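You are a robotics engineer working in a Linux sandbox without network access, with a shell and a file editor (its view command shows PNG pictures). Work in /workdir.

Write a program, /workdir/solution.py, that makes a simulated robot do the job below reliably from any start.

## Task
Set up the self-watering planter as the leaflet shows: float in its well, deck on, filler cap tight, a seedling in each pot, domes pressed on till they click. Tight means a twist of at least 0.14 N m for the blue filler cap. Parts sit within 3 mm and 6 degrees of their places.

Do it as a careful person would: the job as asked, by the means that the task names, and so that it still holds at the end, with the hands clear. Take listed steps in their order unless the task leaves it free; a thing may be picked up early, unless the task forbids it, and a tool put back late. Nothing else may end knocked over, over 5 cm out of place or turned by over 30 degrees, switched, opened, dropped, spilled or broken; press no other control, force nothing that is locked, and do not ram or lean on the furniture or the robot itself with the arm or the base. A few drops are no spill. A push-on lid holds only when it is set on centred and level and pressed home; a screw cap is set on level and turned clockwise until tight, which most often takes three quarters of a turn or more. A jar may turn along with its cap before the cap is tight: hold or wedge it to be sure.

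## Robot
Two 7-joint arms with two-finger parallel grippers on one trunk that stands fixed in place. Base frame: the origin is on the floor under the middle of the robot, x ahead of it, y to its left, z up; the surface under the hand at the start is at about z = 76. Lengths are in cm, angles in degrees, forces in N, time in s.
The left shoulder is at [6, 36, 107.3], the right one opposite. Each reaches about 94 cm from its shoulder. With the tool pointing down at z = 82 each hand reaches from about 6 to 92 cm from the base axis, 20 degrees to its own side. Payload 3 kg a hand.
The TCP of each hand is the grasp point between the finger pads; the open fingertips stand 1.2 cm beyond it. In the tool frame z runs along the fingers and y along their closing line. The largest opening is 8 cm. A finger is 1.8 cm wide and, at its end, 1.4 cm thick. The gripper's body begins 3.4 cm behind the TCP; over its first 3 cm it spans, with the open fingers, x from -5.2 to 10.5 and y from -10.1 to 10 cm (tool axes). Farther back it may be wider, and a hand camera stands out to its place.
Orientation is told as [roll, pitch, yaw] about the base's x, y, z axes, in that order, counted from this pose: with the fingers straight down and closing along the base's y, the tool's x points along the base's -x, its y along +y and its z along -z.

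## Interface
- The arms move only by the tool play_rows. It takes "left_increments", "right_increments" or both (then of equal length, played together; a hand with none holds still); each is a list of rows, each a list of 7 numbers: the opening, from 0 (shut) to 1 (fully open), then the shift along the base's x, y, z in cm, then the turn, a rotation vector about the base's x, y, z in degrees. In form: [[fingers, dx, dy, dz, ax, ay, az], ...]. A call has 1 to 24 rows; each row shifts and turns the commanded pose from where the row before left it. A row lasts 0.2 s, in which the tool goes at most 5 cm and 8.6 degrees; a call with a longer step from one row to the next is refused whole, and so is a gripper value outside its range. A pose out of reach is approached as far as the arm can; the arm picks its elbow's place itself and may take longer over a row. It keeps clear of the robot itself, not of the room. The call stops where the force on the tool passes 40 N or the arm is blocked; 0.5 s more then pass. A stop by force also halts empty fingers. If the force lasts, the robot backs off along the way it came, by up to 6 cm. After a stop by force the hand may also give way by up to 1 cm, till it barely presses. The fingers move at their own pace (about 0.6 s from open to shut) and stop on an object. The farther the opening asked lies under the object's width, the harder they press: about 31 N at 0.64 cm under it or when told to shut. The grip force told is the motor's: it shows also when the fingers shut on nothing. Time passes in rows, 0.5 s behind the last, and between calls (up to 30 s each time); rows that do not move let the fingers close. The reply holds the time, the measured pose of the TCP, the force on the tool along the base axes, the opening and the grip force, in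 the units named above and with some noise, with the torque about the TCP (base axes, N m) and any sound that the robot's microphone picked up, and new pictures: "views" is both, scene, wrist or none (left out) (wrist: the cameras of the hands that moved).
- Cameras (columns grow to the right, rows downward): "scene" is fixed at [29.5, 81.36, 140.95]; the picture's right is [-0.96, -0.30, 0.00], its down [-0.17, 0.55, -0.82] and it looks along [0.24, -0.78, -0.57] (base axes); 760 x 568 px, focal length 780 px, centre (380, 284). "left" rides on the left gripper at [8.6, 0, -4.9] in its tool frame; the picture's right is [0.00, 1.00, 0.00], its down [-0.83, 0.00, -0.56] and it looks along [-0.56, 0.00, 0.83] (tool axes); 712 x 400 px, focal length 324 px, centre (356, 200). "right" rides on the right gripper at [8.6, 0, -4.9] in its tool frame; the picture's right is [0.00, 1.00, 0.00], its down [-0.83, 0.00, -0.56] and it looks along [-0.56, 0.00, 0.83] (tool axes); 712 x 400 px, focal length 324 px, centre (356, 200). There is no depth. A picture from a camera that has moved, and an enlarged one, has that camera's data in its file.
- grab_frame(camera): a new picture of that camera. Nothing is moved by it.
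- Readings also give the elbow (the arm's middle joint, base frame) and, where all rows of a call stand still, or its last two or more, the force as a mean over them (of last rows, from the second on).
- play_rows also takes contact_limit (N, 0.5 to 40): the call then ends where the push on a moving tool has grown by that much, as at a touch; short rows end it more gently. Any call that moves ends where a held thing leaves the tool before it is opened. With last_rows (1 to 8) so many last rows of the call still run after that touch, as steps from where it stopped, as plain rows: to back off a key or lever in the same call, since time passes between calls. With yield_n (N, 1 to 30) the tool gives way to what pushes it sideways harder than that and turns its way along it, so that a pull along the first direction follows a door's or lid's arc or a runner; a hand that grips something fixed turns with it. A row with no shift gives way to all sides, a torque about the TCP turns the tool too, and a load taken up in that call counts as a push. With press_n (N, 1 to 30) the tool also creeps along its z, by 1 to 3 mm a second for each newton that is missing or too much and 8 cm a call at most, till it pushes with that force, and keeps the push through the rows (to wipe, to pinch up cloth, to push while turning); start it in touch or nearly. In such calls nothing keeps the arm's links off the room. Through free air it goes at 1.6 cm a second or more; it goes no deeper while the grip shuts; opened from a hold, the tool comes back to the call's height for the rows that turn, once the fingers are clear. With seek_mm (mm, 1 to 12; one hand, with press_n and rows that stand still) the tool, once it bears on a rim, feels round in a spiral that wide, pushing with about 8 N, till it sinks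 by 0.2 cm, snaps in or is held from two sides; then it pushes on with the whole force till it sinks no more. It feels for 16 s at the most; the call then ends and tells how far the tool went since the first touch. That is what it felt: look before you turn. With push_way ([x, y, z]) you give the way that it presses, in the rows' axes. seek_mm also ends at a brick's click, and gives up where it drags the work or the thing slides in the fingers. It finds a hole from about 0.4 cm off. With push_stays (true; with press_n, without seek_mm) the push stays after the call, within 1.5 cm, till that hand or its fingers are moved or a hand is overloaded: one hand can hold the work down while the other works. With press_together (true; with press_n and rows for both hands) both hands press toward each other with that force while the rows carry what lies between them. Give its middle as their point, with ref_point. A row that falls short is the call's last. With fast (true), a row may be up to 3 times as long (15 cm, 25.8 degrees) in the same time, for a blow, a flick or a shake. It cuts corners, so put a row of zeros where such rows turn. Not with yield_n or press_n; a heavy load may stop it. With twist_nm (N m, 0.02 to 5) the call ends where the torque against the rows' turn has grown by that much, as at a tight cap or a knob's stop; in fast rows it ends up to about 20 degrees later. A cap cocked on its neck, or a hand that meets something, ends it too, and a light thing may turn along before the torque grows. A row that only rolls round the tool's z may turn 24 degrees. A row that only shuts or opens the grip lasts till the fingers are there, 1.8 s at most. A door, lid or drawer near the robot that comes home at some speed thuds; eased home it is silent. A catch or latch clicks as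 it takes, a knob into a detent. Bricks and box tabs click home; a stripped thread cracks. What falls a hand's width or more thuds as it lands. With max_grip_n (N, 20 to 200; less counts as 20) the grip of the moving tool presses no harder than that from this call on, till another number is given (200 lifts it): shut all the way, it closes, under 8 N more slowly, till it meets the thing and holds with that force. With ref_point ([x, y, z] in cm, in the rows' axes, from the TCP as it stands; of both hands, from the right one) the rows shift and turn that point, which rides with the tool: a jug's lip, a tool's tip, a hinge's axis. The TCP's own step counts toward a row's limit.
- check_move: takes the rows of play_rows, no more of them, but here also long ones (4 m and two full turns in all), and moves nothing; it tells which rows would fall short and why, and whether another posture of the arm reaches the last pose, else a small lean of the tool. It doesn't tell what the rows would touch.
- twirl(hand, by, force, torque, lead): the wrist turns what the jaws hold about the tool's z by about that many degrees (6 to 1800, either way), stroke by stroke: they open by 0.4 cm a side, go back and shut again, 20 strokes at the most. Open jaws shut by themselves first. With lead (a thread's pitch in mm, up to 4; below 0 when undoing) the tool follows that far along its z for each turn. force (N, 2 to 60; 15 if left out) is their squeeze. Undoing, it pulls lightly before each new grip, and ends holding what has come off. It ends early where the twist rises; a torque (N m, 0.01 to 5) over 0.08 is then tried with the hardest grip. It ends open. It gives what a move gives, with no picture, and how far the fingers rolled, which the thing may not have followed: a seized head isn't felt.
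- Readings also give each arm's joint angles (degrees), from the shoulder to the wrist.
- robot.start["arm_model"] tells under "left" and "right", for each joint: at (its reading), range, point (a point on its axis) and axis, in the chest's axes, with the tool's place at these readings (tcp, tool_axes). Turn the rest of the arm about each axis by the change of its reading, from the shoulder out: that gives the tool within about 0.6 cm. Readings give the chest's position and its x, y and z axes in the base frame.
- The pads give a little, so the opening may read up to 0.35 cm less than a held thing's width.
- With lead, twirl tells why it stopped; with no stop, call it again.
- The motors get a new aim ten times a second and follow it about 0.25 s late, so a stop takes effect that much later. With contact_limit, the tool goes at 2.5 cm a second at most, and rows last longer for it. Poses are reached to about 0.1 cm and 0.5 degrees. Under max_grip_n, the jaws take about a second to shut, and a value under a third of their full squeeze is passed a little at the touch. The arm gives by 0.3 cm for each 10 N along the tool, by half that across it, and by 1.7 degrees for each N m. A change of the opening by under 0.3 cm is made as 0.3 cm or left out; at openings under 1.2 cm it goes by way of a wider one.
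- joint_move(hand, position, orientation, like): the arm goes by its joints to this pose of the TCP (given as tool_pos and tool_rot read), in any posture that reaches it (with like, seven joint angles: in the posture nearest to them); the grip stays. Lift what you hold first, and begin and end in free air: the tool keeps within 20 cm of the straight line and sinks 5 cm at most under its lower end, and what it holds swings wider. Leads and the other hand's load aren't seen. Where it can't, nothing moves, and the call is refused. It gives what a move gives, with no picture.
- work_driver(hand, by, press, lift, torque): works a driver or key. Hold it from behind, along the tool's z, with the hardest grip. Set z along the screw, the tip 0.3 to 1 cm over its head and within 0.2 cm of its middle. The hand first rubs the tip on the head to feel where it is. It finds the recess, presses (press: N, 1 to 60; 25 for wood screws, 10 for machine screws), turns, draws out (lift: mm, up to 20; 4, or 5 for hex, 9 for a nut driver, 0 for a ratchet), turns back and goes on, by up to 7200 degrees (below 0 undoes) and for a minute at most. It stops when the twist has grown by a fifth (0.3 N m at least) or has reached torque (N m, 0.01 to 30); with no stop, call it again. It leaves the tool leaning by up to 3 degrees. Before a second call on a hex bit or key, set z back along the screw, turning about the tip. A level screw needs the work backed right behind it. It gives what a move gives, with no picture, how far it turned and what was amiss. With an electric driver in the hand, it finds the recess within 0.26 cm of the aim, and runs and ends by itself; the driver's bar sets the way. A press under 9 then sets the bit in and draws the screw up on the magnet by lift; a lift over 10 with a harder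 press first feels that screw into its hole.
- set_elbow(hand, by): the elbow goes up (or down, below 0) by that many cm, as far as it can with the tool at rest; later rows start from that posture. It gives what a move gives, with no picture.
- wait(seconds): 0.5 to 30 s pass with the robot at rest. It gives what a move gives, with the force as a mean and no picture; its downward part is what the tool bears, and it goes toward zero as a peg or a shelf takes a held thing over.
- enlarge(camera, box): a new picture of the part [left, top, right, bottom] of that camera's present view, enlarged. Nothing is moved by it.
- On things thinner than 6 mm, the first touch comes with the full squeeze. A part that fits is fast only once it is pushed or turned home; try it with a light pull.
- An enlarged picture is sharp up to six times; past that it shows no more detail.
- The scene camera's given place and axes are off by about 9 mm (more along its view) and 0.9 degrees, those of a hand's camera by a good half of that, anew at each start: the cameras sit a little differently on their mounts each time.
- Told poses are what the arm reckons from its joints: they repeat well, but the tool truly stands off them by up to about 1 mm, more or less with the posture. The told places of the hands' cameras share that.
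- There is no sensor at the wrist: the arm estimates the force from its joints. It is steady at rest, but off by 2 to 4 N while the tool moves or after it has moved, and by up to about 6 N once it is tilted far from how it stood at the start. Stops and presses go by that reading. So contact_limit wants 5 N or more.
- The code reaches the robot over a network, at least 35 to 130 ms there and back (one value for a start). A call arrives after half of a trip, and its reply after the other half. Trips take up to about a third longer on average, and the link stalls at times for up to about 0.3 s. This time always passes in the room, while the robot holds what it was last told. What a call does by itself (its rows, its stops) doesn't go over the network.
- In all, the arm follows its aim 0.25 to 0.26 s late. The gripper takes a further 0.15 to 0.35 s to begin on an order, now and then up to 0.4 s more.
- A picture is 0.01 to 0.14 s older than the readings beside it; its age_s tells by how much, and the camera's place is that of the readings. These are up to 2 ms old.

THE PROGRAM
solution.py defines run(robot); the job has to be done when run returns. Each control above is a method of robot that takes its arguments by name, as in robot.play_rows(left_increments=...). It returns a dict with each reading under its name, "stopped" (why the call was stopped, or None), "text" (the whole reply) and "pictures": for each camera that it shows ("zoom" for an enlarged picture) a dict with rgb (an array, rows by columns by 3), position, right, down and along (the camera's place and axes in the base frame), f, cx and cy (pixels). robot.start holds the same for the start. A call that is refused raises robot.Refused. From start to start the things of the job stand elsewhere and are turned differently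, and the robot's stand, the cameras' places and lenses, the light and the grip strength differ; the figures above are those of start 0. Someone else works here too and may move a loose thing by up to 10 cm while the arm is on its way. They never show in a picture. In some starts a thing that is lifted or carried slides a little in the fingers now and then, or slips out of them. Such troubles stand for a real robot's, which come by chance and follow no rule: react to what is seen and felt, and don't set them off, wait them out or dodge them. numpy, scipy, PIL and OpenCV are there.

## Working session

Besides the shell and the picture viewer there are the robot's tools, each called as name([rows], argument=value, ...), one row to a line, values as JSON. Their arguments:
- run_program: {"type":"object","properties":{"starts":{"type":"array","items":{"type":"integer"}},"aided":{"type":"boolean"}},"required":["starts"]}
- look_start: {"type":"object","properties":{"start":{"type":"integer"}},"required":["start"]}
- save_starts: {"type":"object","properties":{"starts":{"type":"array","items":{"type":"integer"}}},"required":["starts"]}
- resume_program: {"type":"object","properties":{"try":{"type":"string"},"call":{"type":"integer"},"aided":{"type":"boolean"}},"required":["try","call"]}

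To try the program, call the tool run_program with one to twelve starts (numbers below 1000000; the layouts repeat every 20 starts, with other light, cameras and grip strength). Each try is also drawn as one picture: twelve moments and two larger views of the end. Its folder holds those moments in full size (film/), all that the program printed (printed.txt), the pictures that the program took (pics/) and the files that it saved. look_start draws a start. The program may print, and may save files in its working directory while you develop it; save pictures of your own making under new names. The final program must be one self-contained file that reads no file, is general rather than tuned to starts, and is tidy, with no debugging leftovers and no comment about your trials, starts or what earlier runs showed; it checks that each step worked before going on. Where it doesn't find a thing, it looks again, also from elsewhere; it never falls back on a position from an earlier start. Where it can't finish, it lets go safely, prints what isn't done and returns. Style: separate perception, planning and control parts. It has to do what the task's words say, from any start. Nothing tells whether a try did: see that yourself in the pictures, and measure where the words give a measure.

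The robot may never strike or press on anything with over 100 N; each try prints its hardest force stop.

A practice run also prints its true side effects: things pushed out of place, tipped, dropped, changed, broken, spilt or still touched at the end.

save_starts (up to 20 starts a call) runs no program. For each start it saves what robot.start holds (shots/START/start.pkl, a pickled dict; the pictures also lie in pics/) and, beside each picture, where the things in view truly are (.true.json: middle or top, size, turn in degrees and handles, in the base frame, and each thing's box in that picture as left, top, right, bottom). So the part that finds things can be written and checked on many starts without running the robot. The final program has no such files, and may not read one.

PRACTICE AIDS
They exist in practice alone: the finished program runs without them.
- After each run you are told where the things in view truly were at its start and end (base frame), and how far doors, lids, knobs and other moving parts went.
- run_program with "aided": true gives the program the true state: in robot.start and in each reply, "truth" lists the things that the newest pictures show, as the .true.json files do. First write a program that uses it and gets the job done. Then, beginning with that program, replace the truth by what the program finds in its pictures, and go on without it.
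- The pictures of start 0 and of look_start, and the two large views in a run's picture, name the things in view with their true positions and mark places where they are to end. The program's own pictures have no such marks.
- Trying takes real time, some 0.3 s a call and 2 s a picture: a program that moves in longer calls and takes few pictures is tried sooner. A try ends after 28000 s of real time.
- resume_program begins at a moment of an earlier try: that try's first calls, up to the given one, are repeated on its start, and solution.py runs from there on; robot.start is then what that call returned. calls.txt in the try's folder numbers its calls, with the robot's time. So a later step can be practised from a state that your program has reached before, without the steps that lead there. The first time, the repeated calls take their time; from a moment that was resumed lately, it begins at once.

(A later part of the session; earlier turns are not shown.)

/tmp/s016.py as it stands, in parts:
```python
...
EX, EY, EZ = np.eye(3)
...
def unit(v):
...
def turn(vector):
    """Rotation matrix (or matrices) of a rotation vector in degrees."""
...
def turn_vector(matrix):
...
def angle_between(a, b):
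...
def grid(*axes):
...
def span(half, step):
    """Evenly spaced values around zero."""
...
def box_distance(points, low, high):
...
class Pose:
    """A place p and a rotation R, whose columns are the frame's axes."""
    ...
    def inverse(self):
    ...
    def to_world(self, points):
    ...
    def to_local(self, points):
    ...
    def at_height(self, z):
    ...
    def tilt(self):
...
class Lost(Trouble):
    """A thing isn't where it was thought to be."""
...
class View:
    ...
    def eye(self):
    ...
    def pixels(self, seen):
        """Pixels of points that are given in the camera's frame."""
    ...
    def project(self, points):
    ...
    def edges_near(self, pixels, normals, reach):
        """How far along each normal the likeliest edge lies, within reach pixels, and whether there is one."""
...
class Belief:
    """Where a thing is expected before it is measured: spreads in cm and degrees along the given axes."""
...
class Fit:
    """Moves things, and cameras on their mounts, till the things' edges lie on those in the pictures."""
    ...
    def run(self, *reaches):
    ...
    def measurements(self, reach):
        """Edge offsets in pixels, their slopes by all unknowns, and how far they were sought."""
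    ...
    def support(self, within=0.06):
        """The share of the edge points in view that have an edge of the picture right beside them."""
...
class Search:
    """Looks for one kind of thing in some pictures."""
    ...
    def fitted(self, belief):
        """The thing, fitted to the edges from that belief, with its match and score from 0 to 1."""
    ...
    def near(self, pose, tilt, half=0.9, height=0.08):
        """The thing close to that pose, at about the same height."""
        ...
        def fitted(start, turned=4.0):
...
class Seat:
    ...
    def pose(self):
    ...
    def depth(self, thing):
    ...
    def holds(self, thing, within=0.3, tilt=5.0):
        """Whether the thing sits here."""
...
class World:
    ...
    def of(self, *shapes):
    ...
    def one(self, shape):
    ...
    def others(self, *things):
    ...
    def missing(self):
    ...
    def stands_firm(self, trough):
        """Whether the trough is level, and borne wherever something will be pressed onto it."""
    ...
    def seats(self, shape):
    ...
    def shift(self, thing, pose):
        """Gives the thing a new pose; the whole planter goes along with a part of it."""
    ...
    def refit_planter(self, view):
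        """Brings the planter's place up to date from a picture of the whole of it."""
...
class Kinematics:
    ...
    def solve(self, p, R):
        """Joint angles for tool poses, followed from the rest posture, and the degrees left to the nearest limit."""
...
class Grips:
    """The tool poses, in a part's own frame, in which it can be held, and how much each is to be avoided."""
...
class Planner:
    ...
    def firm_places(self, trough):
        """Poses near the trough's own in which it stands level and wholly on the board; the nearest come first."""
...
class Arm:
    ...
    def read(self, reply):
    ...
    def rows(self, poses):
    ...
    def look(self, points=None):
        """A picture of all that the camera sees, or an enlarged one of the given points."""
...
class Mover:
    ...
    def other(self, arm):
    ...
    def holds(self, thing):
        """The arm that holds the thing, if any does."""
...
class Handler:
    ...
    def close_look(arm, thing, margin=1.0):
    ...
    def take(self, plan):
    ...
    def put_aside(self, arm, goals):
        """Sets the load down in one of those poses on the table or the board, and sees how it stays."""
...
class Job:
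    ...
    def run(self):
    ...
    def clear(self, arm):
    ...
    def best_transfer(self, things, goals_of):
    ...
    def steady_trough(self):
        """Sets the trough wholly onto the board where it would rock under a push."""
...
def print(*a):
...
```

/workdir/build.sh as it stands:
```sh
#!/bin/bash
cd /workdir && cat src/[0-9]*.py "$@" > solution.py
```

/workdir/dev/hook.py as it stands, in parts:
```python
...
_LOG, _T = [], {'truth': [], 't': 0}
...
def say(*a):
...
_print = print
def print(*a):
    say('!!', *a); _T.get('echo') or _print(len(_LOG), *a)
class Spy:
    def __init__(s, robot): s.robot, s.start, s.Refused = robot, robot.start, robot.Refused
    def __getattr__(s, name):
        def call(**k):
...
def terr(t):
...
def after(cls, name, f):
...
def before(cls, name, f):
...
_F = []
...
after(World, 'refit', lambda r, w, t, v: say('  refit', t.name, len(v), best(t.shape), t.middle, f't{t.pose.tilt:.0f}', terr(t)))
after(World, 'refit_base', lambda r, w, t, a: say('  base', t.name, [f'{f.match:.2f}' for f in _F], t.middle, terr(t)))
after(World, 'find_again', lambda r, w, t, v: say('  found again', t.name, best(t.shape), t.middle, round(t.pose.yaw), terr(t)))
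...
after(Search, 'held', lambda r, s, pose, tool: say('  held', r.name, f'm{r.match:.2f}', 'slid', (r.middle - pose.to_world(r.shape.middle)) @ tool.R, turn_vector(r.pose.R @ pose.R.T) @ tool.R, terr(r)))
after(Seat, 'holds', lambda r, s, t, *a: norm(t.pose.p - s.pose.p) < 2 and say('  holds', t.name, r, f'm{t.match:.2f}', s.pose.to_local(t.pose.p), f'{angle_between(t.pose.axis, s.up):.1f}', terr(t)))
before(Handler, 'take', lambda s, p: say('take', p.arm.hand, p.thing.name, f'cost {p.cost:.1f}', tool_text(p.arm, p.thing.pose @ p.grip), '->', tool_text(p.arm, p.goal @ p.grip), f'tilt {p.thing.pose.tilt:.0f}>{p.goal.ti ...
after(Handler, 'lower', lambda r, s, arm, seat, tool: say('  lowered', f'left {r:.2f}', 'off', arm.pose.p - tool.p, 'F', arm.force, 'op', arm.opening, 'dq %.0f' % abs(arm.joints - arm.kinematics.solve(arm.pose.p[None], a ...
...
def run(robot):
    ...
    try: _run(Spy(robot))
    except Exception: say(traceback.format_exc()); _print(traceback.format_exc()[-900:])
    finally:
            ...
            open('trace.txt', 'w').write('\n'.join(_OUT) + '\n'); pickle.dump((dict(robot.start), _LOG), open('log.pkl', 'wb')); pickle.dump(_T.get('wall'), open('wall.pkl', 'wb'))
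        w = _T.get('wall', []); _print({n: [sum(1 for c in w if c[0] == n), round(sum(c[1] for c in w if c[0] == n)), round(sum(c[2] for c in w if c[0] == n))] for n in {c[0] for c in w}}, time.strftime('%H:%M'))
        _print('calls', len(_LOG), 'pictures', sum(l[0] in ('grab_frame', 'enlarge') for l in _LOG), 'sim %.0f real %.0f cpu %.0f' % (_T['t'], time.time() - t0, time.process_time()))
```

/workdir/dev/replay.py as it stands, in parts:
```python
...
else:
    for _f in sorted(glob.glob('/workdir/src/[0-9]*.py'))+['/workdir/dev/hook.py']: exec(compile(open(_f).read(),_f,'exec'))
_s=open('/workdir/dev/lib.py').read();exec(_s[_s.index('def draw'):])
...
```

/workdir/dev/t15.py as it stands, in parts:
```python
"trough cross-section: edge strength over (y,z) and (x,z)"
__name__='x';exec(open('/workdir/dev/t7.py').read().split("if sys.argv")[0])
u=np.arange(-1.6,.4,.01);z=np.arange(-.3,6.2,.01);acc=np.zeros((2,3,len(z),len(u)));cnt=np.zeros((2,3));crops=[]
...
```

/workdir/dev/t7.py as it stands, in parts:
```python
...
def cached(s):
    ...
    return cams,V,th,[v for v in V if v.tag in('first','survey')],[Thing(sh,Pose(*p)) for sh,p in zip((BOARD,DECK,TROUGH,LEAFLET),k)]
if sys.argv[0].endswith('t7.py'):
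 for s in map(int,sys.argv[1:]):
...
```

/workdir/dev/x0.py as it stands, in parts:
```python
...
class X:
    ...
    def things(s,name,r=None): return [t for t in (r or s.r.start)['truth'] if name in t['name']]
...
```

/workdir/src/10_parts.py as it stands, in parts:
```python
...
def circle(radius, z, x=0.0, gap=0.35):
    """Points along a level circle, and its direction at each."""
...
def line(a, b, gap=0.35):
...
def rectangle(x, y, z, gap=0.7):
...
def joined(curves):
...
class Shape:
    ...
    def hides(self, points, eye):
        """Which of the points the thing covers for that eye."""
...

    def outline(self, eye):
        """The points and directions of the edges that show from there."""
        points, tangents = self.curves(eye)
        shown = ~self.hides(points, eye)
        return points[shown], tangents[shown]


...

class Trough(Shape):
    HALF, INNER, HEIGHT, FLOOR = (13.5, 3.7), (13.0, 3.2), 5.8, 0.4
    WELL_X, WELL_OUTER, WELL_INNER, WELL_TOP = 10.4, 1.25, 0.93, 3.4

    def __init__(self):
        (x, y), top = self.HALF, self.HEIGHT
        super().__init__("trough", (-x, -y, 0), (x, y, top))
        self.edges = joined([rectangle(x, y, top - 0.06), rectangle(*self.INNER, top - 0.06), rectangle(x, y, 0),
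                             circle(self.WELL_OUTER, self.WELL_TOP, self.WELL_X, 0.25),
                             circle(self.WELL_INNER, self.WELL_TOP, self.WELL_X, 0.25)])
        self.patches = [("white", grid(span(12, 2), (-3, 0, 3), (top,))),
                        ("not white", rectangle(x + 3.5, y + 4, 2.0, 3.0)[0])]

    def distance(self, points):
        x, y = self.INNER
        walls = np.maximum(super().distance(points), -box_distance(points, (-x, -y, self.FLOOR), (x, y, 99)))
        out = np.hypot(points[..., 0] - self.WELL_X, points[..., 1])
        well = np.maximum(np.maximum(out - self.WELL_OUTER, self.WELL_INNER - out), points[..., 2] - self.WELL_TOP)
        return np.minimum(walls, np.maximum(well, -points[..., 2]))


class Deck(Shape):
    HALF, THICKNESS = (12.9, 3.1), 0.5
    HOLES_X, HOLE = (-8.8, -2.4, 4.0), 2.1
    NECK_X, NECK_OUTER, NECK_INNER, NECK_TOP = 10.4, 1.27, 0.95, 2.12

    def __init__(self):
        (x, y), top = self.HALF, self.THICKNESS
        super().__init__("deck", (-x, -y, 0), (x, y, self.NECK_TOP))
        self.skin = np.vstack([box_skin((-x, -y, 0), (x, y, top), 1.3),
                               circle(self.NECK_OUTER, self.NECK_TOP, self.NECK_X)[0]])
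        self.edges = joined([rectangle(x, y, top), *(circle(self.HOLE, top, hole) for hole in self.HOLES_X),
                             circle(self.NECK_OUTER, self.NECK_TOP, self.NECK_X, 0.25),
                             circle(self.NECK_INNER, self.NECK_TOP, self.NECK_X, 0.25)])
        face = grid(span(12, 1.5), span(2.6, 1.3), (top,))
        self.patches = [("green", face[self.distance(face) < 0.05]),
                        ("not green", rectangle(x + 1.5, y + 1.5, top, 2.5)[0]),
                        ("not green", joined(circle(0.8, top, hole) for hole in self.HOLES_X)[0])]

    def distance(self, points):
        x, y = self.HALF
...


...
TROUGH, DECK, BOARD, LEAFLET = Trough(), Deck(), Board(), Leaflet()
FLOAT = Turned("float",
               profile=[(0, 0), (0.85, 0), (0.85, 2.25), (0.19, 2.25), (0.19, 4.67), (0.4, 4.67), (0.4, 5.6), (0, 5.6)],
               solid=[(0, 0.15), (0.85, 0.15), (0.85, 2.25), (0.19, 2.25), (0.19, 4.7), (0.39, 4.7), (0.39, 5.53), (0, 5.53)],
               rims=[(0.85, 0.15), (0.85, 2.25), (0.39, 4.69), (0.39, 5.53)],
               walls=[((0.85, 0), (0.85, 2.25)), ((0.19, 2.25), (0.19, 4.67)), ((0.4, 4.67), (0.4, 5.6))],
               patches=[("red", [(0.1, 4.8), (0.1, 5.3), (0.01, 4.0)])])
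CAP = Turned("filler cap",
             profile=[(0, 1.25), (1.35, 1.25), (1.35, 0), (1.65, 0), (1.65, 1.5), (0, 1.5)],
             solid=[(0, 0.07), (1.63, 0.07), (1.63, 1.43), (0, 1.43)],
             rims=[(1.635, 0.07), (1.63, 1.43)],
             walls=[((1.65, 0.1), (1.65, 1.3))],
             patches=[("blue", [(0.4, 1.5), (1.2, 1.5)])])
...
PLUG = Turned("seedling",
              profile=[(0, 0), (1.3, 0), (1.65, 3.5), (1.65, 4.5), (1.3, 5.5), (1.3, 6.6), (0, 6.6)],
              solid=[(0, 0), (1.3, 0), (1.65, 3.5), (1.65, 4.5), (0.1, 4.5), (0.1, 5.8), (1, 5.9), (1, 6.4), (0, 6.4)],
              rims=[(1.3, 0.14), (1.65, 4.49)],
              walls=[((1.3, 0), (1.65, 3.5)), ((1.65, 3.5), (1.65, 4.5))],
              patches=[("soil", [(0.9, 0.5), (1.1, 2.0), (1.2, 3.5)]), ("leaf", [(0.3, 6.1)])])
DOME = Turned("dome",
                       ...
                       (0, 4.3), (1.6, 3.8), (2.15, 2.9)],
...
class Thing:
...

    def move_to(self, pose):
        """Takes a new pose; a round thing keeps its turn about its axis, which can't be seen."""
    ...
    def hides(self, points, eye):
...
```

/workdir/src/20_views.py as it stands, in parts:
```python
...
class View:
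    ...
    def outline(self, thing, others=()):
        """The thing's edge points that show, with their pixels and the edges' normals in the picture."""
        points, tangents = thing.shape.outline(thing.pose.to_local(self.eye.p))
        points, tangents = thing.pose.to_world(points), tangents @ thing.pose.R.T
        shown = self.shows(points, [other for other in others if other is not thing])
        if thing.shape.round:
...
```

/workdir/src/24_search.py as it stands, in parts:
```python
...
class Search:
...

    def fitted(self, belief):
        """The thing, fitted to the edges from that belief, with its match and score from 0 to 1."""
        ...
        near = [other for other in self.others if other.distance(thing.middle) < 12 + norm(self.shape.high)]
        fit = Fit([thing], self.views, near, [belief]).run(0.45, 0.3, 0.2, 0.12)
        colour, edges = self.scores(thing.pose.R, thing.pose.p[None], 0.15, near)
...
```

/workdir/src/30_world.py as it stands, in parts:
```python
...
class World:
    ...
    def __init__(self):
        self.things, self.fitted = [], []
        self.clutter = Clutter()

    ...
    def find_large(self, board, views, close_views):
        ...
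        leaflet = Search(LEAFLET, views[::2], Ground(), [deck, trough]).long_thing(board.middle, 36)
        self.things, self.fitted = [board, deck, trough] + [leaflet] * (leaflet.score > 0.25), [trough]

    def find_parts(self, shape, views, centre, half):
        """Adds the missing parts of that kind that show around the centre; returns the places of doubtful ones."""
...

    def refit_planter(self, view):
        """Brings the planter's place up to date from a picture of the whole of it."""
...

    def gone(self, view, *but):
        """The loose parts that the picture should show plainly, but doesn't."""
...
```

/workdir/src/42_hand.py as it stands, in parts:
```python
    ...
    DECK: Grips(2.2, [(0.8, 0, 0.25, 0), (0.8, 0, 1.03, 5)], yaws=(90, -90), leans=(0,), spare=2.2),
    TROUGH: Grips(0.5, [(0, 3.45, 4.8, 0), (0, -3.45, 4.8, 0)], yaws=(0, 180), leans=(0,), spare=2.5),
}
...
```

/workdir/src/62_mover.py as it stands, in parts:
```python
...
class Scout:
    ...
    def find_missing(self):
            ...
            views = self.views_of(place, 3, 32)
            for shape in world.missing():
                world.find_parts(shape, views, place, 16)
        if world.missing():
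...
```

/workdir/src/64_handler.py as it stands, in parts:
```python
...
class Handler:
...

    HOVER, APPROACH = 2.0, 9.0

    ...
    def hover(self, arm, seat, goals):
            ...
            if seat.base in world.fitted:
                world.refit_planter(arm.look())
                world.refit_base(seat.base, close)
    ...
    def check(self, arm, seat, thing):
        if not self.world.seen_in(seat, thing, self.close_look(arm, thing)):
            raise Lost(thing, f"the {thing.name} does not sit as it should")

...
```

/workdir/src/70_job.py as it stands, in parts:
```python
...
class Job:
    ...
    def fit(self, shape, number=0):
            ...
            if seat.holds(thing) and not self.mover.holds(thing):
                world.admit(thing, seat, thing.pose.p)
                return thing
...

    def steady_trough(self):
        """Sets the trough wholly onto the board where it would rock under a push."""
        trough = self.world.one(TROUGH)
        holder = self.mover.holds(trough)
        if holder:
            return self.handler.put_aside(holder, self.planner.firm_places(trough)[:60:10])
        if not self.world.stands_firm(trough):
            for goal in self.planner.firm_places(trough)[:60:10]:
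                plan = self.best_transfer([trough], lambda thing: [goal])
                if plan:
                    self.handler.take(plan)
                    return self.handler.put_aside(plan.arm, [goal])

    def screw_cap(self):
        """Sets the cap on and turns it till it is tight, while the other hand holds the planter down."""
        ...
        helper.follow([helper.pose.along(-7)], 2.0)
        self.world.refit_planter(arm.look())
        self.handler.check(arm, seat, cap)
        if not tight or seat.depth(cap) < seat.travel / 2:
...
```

View /workdir/v/a.png

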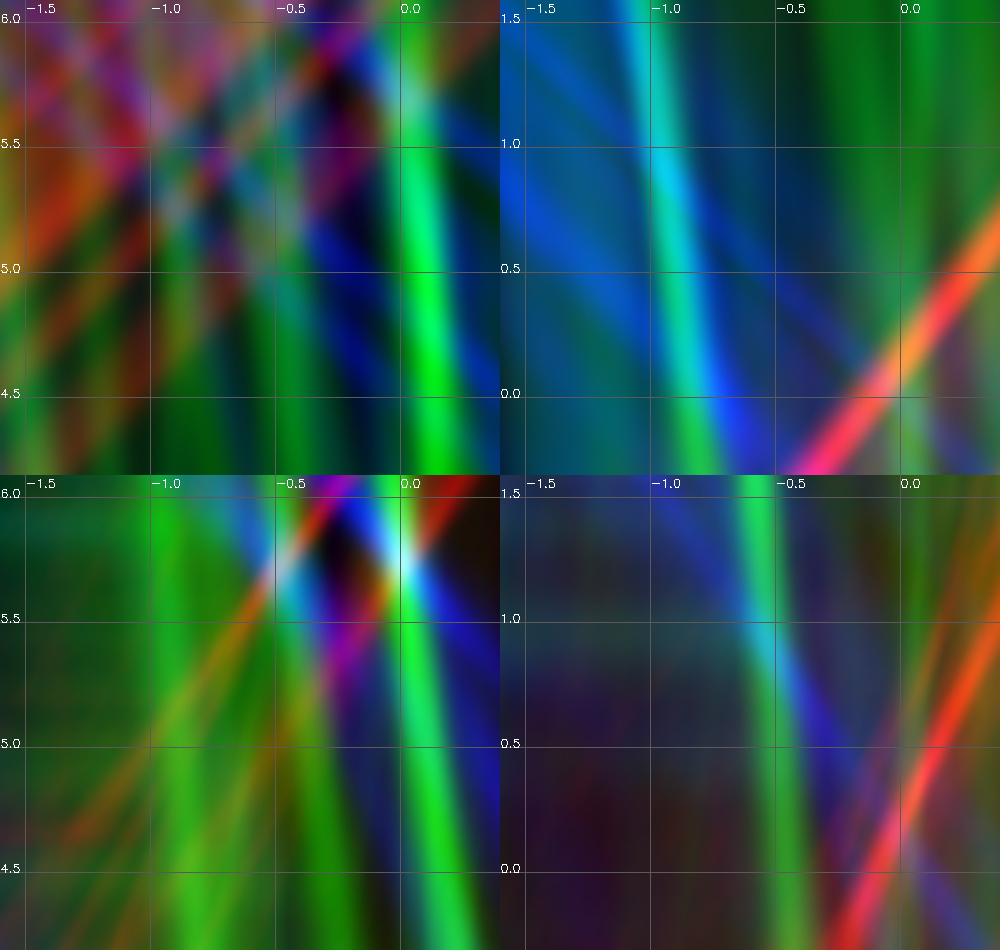

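View /workdir/v/b.png

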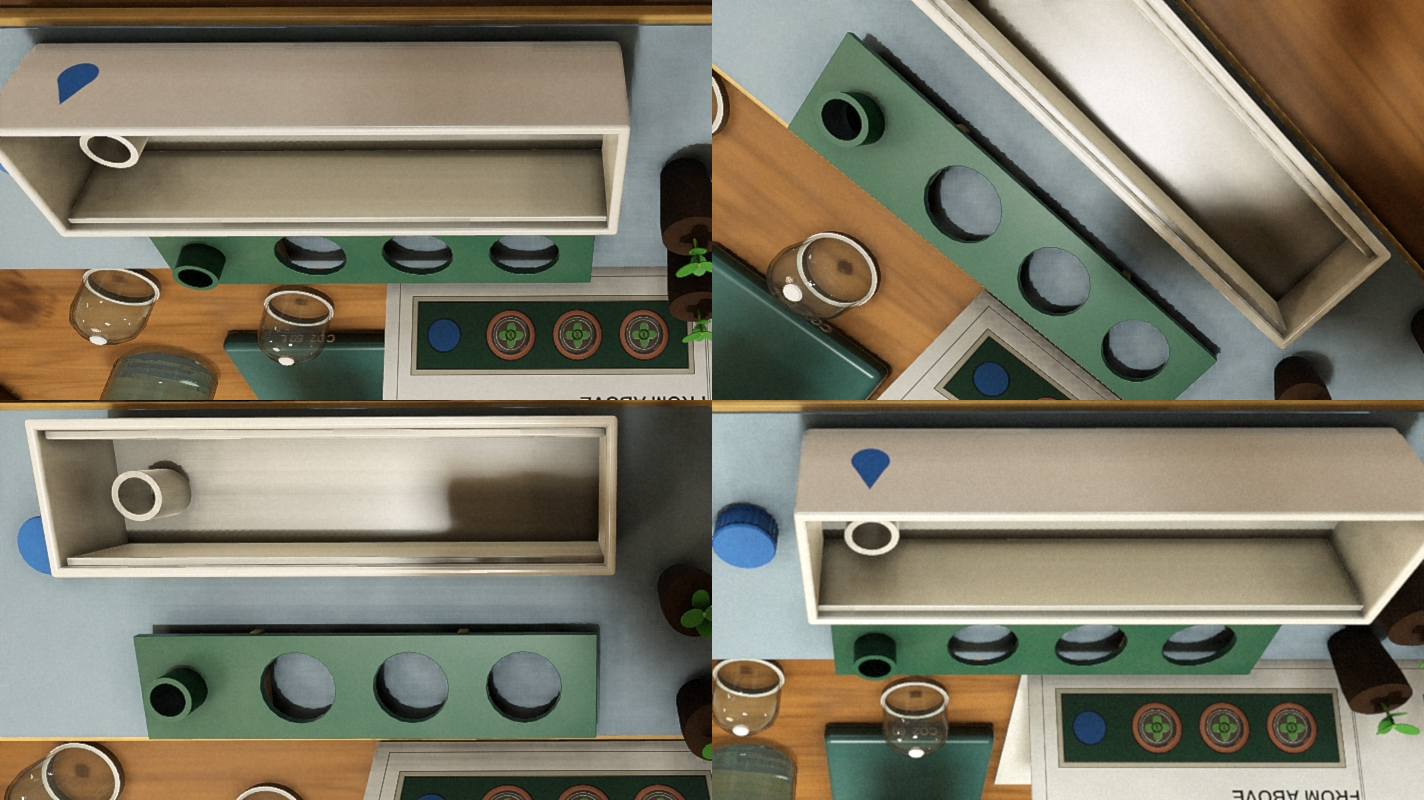

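```bash
cd /workdir; python - <<'EOF'
s=open('/workdir/src/10_parts.py').read()
a=s.index('class Trough(Shape):');b=s.index('class Deck(Shape):')
s=s[:a]+'''class Trough(Shape):
    """An open box with rounded edges, a ledge for the deck along each long wall, and the float's well."""

    HALF, WALL, HEIGHT, FLOOR, ROUNDING = (13.5, 3.7), 0.5, 5.8, 0.4, 0.2
    LEDGE_Y, LEDGE_Z = 2.75, 5.27
    WELL_X, WELL_OUTER, WELL_INNER, WELL_TOP = 10.4, 1.25, 0.93, 3.4

    def __init__(self):
        (x, y), top = self.HALF, self.HEIGHT
        super().__init__("trough", (-x, -y, 0), (x, y, top))
        self.edges = joined([*(line((-12.5, at, self.LEDGE_Z), (12.5, at, self.LEDGE_Z), 1.2) for at in (-self.LEDGE_Y, self.LEDGE_Y)),
                             *(circle(r, self.WELL_TOP, self.WELL_X, 0.25) for r in (self.WELL_OUTER, self.WELL_INNER))])
        self.patches = [("white", grid(span(12, 2), (-3, 0, 3), (top,))),
                        ("not white", rectangle(x + 3.5, y + 4, 2.0, 3.0)[0])]

    def curves(self, eye):
        """A rounded edge shows sharply only where the sight line grazes it."""
        curves, r = [self.edges], self.ROUNDING
        for (out, along, half, length), side in itertools.product(((EX, EY, *self.HALF), (EY, EX, *self.HALF[::-1])), (1, -1)):
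            for inset, z, facing, up in ((r, self.HEIGHT - r, 1, 1), (self.WALL - r, self.HEIGHT - r, -1, 1), (r, r, 1, -1)):
                axis = side * (half - inset) * out + z * EZ
                normal = unit(np.cross(eye - axis, along))
                normal = normal * np.sign(normal[2] * up)
                if (normal @ out) * side * facing > -0.05:
                    point, reach = axis + r * normal, (length - 0.6) * along
                    curves.append(line(point - reach, point + reach, 0.03 * length + 0.2))
        return joined(curves)

    def opaque(self, points):
        return self.distance(points) < -0.09

    def distance(self, points):
        x, y = np.subtract(self.HALF, self.WALL)
        hollow = np.minimum(box_distance(points, (-x, -y, self.LEDGE_Z), (x, y, 99)),
                            box_distance(points, (-x, -self.LEDGE_Y, self.FLOOR), (x, self.LEDGE_Y, 99)))
        walls = np.maximum(super().distance(points), -hollow)
        out = np.hypot(points[..., 0] - self.WELL_X, points[..., 1])
        well = np.maximum(np.maximum(out - self.WELL_OUTER, self.WELL_INNER - out), points[..., 2] - self.WELL_TOP)
        return np.minimum(walls, np.maximum(well, -points[..., 2]))


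'''+s[b:]
open('/workdir/src/10_parts.py','w').write(s)
EOF
cat > dev/t16.py <<'EOF'
"bundle regression of trough/deck dimensions"
__name__='x';exec(open('/workdir/dev/t7.py').read().split("if sys.argv")[0])
PAR=[(Trough,'HALF',0),(Trough,'HALF',1),(Trough,'WALL',None),(Trough,'HEIGHT',None),(Trough,'ROUNDING',None),(Trough,'LEDGE_Y',None),(Trough,'LEDGE_Z',None),(Trough,'WELL_X',None),(Trough,'WELL_OUTER',None),(Trough,'WELL_INNER',None),(Trough,'WELL_TOP',None),
 (Deck,'HALF',0),(Deck,'HALF',1),(Deck,'HOLE',None),(Deck,'NECK_X',None),(Deck,'NECK_OUTER',None),(Deck,'NECK_INNER',None),(Deck,'NECK_TOP',None),(Deck,'THICKNESS',None)]
def get(c,n,i): v=getattr(c,n);return v if i is None else v[i]
def put(c,n,i,x):
    if i is None: setattr(c,n,x)
    else: v=list(getattr(c,n));v[i]=x;setattr(c,n,tuple(v))
from scipy.spatial import cKDTree
S=[]
for s in (0,1,2,3,5,7,8,10,11,13):
    cams,V,th,sv,kn=cached(s);V=[v for v in V if v.tag in('first','survey','cal')];S.append((s,cams,V,th,kn))
for it in range(3):
    A,b=[],[];res=[]
    for s,cams,V,th,kn in S:
        deck,tr=kn[1],kn[2];deck.shape,tr.shape=Deck(),Trough();things=[deck,tr]
        vs=[v for v in V if sum(len(v.outline(t,things)[0]) for t in things)>200]
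        f=Fit(things,vs,things,[Belief(Pose(t.pose.p,turn(t.pose.yaw*EZ)),(.5,.5,.15),(.5,.5,3)) for t in things],cams.values()).run(.25,.15,.1,.1)
        res.append([*(tr.middle-of(th,TROUGH)[0].centre),*(deck.pose.p+EZ-of(th,DECK)[0].centre),*turn_vector(tr.pose.R@turn(-tr.pose.yaw*EZ))[:2],*turn_vector(deck.pose.R@turn(-deck.pose.yaw*EZ))[:2],f.support(),len(vs)])
        ms=list(f.measurements(.1));k=0;rows=[]
        for t,(j,v) in itertools.product(things,enumerate(vs)):
            P,px,nn=v.outline(t,things)
            if len(P)<5: continue
            o,J,so=ms[k];k+=1;ok=v.edges_near(v.pixels(v.eye.to_local(P+f.shifts[j])),nn,so[0] if len(so) else 1.5)[1];P,px,nn=P[ok],px[ok],nn[ok]
            if len(P)!=len(o): continue
            D=np.zeros((len(P),len(PAR)));e=t.pose.to_local(v.eye.p)
            for i,p in enumerate(PAR):
                if p[0] is type(t.shape):
                    x=get(*p);put(*p,x+.003);Q=t.pose.to_world(p[0]().curves(e)[0]);put(*p,x);d,ii=cKDTree(Q).query(P);D[:,i]=((v.project(Q[ii])-px)*nn).sum(1)/.003*(d<.006)
            w=1/np.sqrt((.3*so)**2+o**2);rows.append((np.c_[D,J]*w[:,None],o*w))
        M,y=np.vstack([r[0] for r in rows]),np.concatenate([r[1] for r in rows]);n=len(PAR);H=M.T@M;g=M.T@y
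        pri=np.r_[np.tile([4,4,40,400,400,.1],2),np.ones(12)*2,np.ones(f.shifts.size)/.04**2];H[n:,n:]+=np.diag(pri)
        e0=np.zeros(len(pri));e0[3:5],e0[9:11]=res[-1][8:10],res[-1][6:8];e0[24:]=f.shifts.ravel();g[n:]-=pri*e0
        K=np.linalg.solve(H[n:,n:],np.c_[H[n:,:n],g[n:]]);A.append(H[:n,:n]-H[:n,n:]@K[:,:n]);b.append(g[:n]-H[:n,n:]@K[:,n])
        for v in V: v.maps.clear()
    pri=np.ones(len(PAR))*100;pri[[0,11]]=3e4;pri[-1]=1e6
    x=np.linalg.solve(sum(A)+np.diag(pri),sum(b));print('mean',np.mean(res,0),'\nstd ',np.std(res,0))
    for p,d in zip(PAR,x): put(*p,get(*p)+d)
    print(' '.join(f'{p[0].__name__[0]}.{p[1]}={get(*p):.3f}' for p in PAR),flush=True)
EOF
time python dev/t16.py
```

```text
mean [ 0.01  0.02  0.06  0.01  0.01  0.02 -0.01 -0.32 -0.02 -0.16  0.89 23.8 ] 
std  [0.03 0.05 0.02 0.04 0.04 0.03 0.05 0.13 0.04 0.08 0.02 0.4 ]
T.HALF=13.490 T.HALF=3.700 T.WALL=0.476 T.HEIGHT=5.751 T.ROUNDING=0.170 T.LEDGE_Y=2.783 T.LEDGE_Z=5.214 T.WELL_X=10.403 T.WELL_OUTER=1.259 T.WELL_INNER=0.913 T.WELL_TOP=3.355 D.HALF=12.904 D.HALF=3.106 D.HOLE=2.100 D.NECK_X=10.397 D.NECK_OUTER=1.276 D.NECK_INNER=0.939 D.NECK_TOP=2.120 D.THICKNESS=0.500
mean [-0.    0.02  0.07  0.    0.01  0.02 -0.   -0.12 -0.02 -0.04  0.9  23.9 ] 
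std  [0.03 0.05 0.02 0.04 0.04 0.03 0.06 0.11 0.05 0.08 0.02 0.3 ]
T.HALF=13.486 T.HALF=3.700 T.WALL=0.468 T.HEIGHT=5.737 T.ROUNDING=0.161 T.LEDGE_Y=2.798 T.LEDGE_Z=5.198 T.WELL_X=10.405 T.WELL_OUTER=1.260 T.WELL_INNER=0.908 T.WELL_TOP=3.341 D.HALF=12.905 D.HALF=3.107 D.HOLE=2.099 D.NECK_X=10.396 D.NECK_OUTER=1.278 D.NECK_INNER=0.936 D.NECK_TOP=2.121 D.THICKNESS=0.500
mean [-0.01  0.02  0.08  0.    0.01  0.01 -0.   -0.03 -0.01 -0.02  0.91 23.8 ] 
std  [0.03 0.05 0.02 0.04 0.04 0.03 0.06 0.11 0.05 0.09 0.02 0.4 ]
T.HALF=13.484 T.HALF=3.699 T.WALL=0.465 T.HEIGHT=5.732 T.ROUNDING=0.157 T.LEDGE_Y=2.804 T.LEDGE_Z=5.195 T.WELL_X=10.404 T.WELL_OUTER=1.261 T.WELL_INNER=0.906 T.WELL_TOP=3.338 D.HALF=12.905 D.HALF=3.107 D.HOLE=2.099 D.NECK_X=10.395 D.NECK_OUTER=1.278 D.NECK_INNER=0.935 D.NECK_TOP=2.121 D.THICKNESS=0.500
real	0m40.577s
user	0m39.727s
sys	0m0.493s
```

```bash
cd /workdir; cat > dev/sub.py <<'EOF'
def sub(f,a,b):
    import glob
    f=glob.glob('/workdir/src/'+f+'*')[0] if not f.startswith('/') else f
    s=open(f).read();assert s.count(a)>=1,(f,a);open(f,'w').write(s.replace(a,b,1))
def between(f,a,b,new):
    import glob
    f=glob.glob('/workdir/src/'+f+'*')[0] if not f.startswith('/') else f
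    s=open(f).read();i=s.index(a);j=s.index(b,i) if b else len(s);open(f,'w').write(s[:i]+new+s[j:])
EOF
python - <<'EOF'
exec(open('/workdir/dev/sub.py').read())
sub('10','(13.5, 3.7), 0.5, 5.8, 0.4, 0.2','(13.49, 3.7), 0.47, 5.8, 0.4, 0.16')
sub('10','2.75, 5.27','2.8, 5.27')
sub('10','10.4, 1.25, 0.93, 3.4\n','10.4, 1.26, 0.91, 3.41\n')
sub('10','10.4, 1.27, 0.95, 2.12','10.4, 1.28, 0.94, 2.12')
sub('10','(r, r, 1, -1))','(r, r + 0.07, 1, -1))')
sub('10','''    def move_to(self, pose):''','''    def outline(self, eye):
        points, tangents = self.shape.outline(self.pose.to_local(eye))
        return self.pose.to_world(points), tangents @ self.pose.R.T

    def move_to(self, pose):''')
s=open('/workdir/src/10_parts.py').read().rstrip('\n')+'''


class Assembly(Shape):
    """Things that move as one, in the frame of the first. Those in mute only cover the others' edges."""

    def __init__(self, things, mute):
        first = things[0]
        super().__init__("planter", first.shape.low, first.shape.high)
        self.parts = [Thing(thing.shape, first.pose.inverse() @ thing.pose) for thing in things]
        self.patches, self.mute = first.shape.patches[1:], mute

    def outline(self, eye):
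        curves = []
        for part in self.parts:
            if part.shape not in self.mute:
                points, tangents = part.outline(eye)
                hidden = np.any([other.hides(points, eye) & (other is not part) for other in self.parts], axis=0)
                curves.append((points[~hidden], tangents[~hidden]))
        return joined(curves)


'''
open('/workdir/src/10_parts.py','w').write(s)
sub('20','''        points, tangents = thing.shape.outline(thing.pose.to_local(self.eye.p))
        points, tangents = thing.pose.to_world(points), tangents @ thing.pose.R.T
''','''        points, tangents = thing.outline(self.eye.p)
''')
sub('24','''    def fitted(self, belief):''','''    def fitted(self, belief, reach=0.45):''')
sub('24','.run(0.45, 0.3, 0.2, 0.12)','.run(*np.geomspace(reach, 0.12, 4))')
sub('42','Grips(0.5, [(0, 3.45, 4.8, 0), (0, -3.45, 4.8, 0)], yaws=(0, 180), leans=(0,), spare=2.5)','Grips(0.95, [(0, 3.25, 5.0, 0), (0, -3.25, 5.0, 0)], yaws=(0, 180), leans=(0,), spare=1.8)')
between('30','    def refit_planter','    def gone','''    def refit_planter(self, views):
        """Brings the planter's place up to date. It slides about, but keeps its height and its tilt."""
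        trough = self.one(TROUGH)
        whole = Assembly(self.fitted, mute=(FLOAT, CAP, PLUG, DOME))
        found = Search(whole, views, None, self.others(*self.fitted)).near(trough.pose.at_height(self.level), 0.03, height=0.02)
        if found.match < 0.45:
            raise Lost(trough, "the planter is no longer where it was seen")
        self.shift(trough, found.pose)

    def refit_base(self, base, view):
        """Corrects the planter's place from a close picture of that part of it."""
        found = self.search(base, [view]).fitted(Belief(base.pose, (0.1, 0.1, 0.01), (0.03, 0.03, 0.05)), 0.2)
        if found.match > 0.4:
            self.shift(base, found.pose)

    def seen_in(self, seat, thing, views):
        """Whether the pictures show the thing in that seat; if so, it belongs to the planter from now on."""
        def best(shift, tilt, reach):
            starts = [seat.pose.along(-depth) for depth in np.arange(0, seat.travel + 0.1, 0.3)]
            return max((search.fitted(Belief(start, shift, tilt), reach) for start in starts), key=lambda found: found.match)

        search = self.search(thing, views)
        seated, free = best(0.05, 0.3, 0.2), best(0.5, 5, 0.6)
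        if seated.score < 0.35 or free.match > seated.match + 0.12 and not seat.holds(free):
            return False
        self.admit(thing, seat, seat.depth(seated))
        return True

    def admit(self, thing, seat, depth):
        thing.pose = seat.pose.along(-np.clip(depth, 0, seat.travel))
        self.things += [thing] * (thing not in self.things)
        self.fitted += [thing] * (thing not in self.fitted)

    def find_seated(self, shape, views):
        """Looks whether a missing part sits in one of its seats."""
        for seat in self.seats(shape):
            if seat.base in self.fitted and shape in self.missing() and not any(map(seat.holds, self.of(shape))):
                self.seen_in(seat, Thing(shape, seat.pose), views)

''')
sub('30','''        self.things, self.fitted = [], []
''','''        self.things, self.fitted, self.level = [], [], None
''')
sub('30','''[leaflet] * (leaflet.score > 0.25), [trough]
''','''[leaflet] * (leaflet.score > 0.25), [trough]
        self.level = trough.pose.p[2]
''')
sub('70','world.admit(thing, seat, thing.pose.p)','world.admit(thing, seat, seat.depth(thing))')
sub('70','''        self.world.refit_planter(arm.look())
''','')
sub('64','''        if not self.world.seen_in(seat, thing, self.close_look(arm, thing)):
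''','''        views = [arm.look()]
        self.world.refit_planter(views)
        if not self.world.seen_in(seat, thing, views):
''')
sub('64','world.refit_planter(arm.look())','world.refit_planter([arm.look()])')
sub('64','HOVER, APPROACH = 2.0, 9.0','HOVER, APPROACH = 5.0, 9.0')
sub('62','''            for shape in world.missing():
''','''            if world.one(TROUGH).distance(place) < 6:
                world.refit_planter(views)
            for shape in world.missing():
                world.find_seated(shape, views)
            for shape in world.missing():
''')
between('70','    def steady_trough','    def screw_cap','''    def steady_trough(self):
        """Sets the trough wholly onto the board where it would rock under a push."""
        trough = self.world.one(TROUGH)
        if self.mover.holds(trough) or not self.world.stands_firm(trough):
            goals = self.planner.firm_places(trough)[:60:10]
            plans = (self.best_transfer([trough], lambda _: [goal]) for goal in goals)
            plan = None if self.mover.holds(trough) else next(filter(None, plans), None)
            if plan:
                self.handler.take(plan)
            if self.mover.holds(trough):
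                self.handler.put_aside(self.mover.holds(trough), [plan.goal] if plan else goals)
        self.world.level = trough.pose.p[2]

''')
H='/workdir/dev/hook.py'
sub(H,"after(World, 'refit_base'","after(World, 'refit_planter', lambda r, w, v: say('  planter', [f'{f.match:.2f}' for f in _F], terr(w.one(TROUGH))) or _F.clear())\nbefore(World, 'seen_in', lambda *a: _F.clear())\nafter(World, 'seen_in', lambda r, w, s, t, v: say('  seen_in', t.name, r, [(round(f.score, 2), round(f.match, 2), s.pose.to_local(f.pose.p).round(2).tolist(), round(angle_between(f.pose.axis, s.up).item(), 1)) for f in (max(_F[:len(_F) // 2], key=lambda f: f.match), max(_F[len(_F) // 2:], key=lambda f: f.match))]))\nafter(World, 'refit_base'")
between(H,"after(Seat, 'holds'","before(Handler, 'take'","")
sub(H,"    say('!!', *a); _T.get('echo') or _print(len(_LOG), *a)\n","    say('!!', *a); _T.get('echo') or _print(len(_LOG), *a)\n    k = str(a[0]).split(':')[0]; _T[k] = _T.get(k, 0) + 1\n    if _T[k] > 3 or _T['t'] > 1300: raise RuntimeError('dev abort')\n")
sub(H,"except Exception: say(traceback.format_exc()); _print(traceback.format_exc()[-900:])","except Exception as e: say(traceback.format_exc()); _print(e if 'dev abort' in str(e) else traceback.format_exc()[-600:])")
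between(H,"        w = _T.get('wall', [])","        _print('calls'","")
EOF
./build.sh dev/hook.py; python dev/replay.py 016_start1 2>&1 | cut -c1-230| head -40; python dev/replay.py 016_start9 2>&1 | cut -c1-230| head -12
```

```text
    0 0 == find the parts
   63 62   large [('work board', [56.7, -10.0, 76.5], 0.64, 90, 1), ('deck', [62.3, -10.0, 79.4], 0.69, -90, 0), ('trough', [51.3, -10.0, 80.0], 0.8, -90, 0), ('leaflet', [76.4, 10.6, 89.9], 0.75, -90, 0)]
   63 62   parts pot [([63.7, 16.2, 79.1], 0.84, 0), ([56.0, 19.7, 79.1], 0.83, 0), ([47.6, 16.7, 79.1], 0.82, 0)] doubt 0
   63 62   parts seedling [([54.7, 9.4, 80.3], 0.78, 0), ([49.4, 9.1, 80.4], 0.78, 0), ([63.8, 9.1, 80.3], 0.77, 0)] doubt 0
   63 62   parts filler cap [([53.4, -36.4, 77.9], 0.82, 0)] doubt 0
   63 62   parts float [([72.1, -14.1, 78.8], 0.73, 0)] doubt 0
   63 62   parts dome [([70.3, -33.4, 78.4], 0.87, 0), ([60.3, -35.4, 79.4], 0.82, 0), ([44.8, -29.5, 79.0], 0.79, 19)] doubt 1
   63 62 == stand the trough firmly
   63 62 == put the float in its well
   63 62 take right float cost 34.8 [ 72.  -14.2  81.5] y60 l[ 26. -15.] -> [ 51.4 -20.5  83.4] y150 l[15. 26.] tilt 0>0
   81 65 !! To put the float in its well: the right arm did not get where it should: it fell short.
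   81 65 take right float cost 36.5 [ 72.1 -14.2  81.5] y90 l[30.  0.] -> [ 51.5 -20.4  83.4] y180 l[ 0. 30.] tilt 0>0
   81 68 !! To put the float in its well: the right arm did not get where it should: it fell short.
   81 68 take right float cost 37.2 [ 72.1 -14.2  81.5] y-75 l[29.  8.] -> [ 51.2 -20.4  83.4] y195 l[  8. -29.] tilt 0>0
   81 73 !! To put the float in its well: the right arm did not get where it should: it fell short.
   81 73 take right float cost 41.7 [ 71.7 -14.7  81.5] y60 l[ 17. -10.] -> [ 51.9 -20.7  83.4] y150 l[10. 17.] tilt 0>0
   81 76 !! To put the float in its well: the right arm did not get where it should: it fell short.
Traceback (most recent call last):
  File "/workdir/src/70_job.py", line 46, in attempt
    action()
    ~~~~~~^^
  File "/workdir/src/70_job.py", line 95, in fit
    arm = self.take_for(seat)
  File "/workdir/src/70_job.py", line 78, in take_for
    self.handler.take(direct)
    ~~~~~~~~~~~~~~~~~^^^^^^^^
  File "/workdir/dev/hook.py", line 47, in new
    f(*a, **k); return old(*a, **k)
                       ~~~^^^^^^^^^
  File "/workdir/src/64_handler.py", line 46, in take
    self.reach_for(arm, thing, plan.grip)
    ~~~~~~~~~~~~~~^^^^^^^^^^^^^^^^^^^^^^^
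  File "/workdir/src/64_handler.py", line 22, in reach_for
    self.mover.travel(arm, [planned.along(-self.APPROACH)], alone)
    ~~~~~~~~~~~~~~~~~^^^^^^^^^^^^^^^^^^^^^^^^^^^^^^^^^^^^^^^^^^^^^
  File "/workdir/src/62_mover.py", line 21, in travel
    arm.follow(way)
    ~~~~~~~~~~^^^^^
  File "/workdir/src/60_arm.py", line 76, in follow
    raise Trouble(f"the {self.hand} arm did not get where it should: {reply['stopped'] or 'it fell short'}")
```

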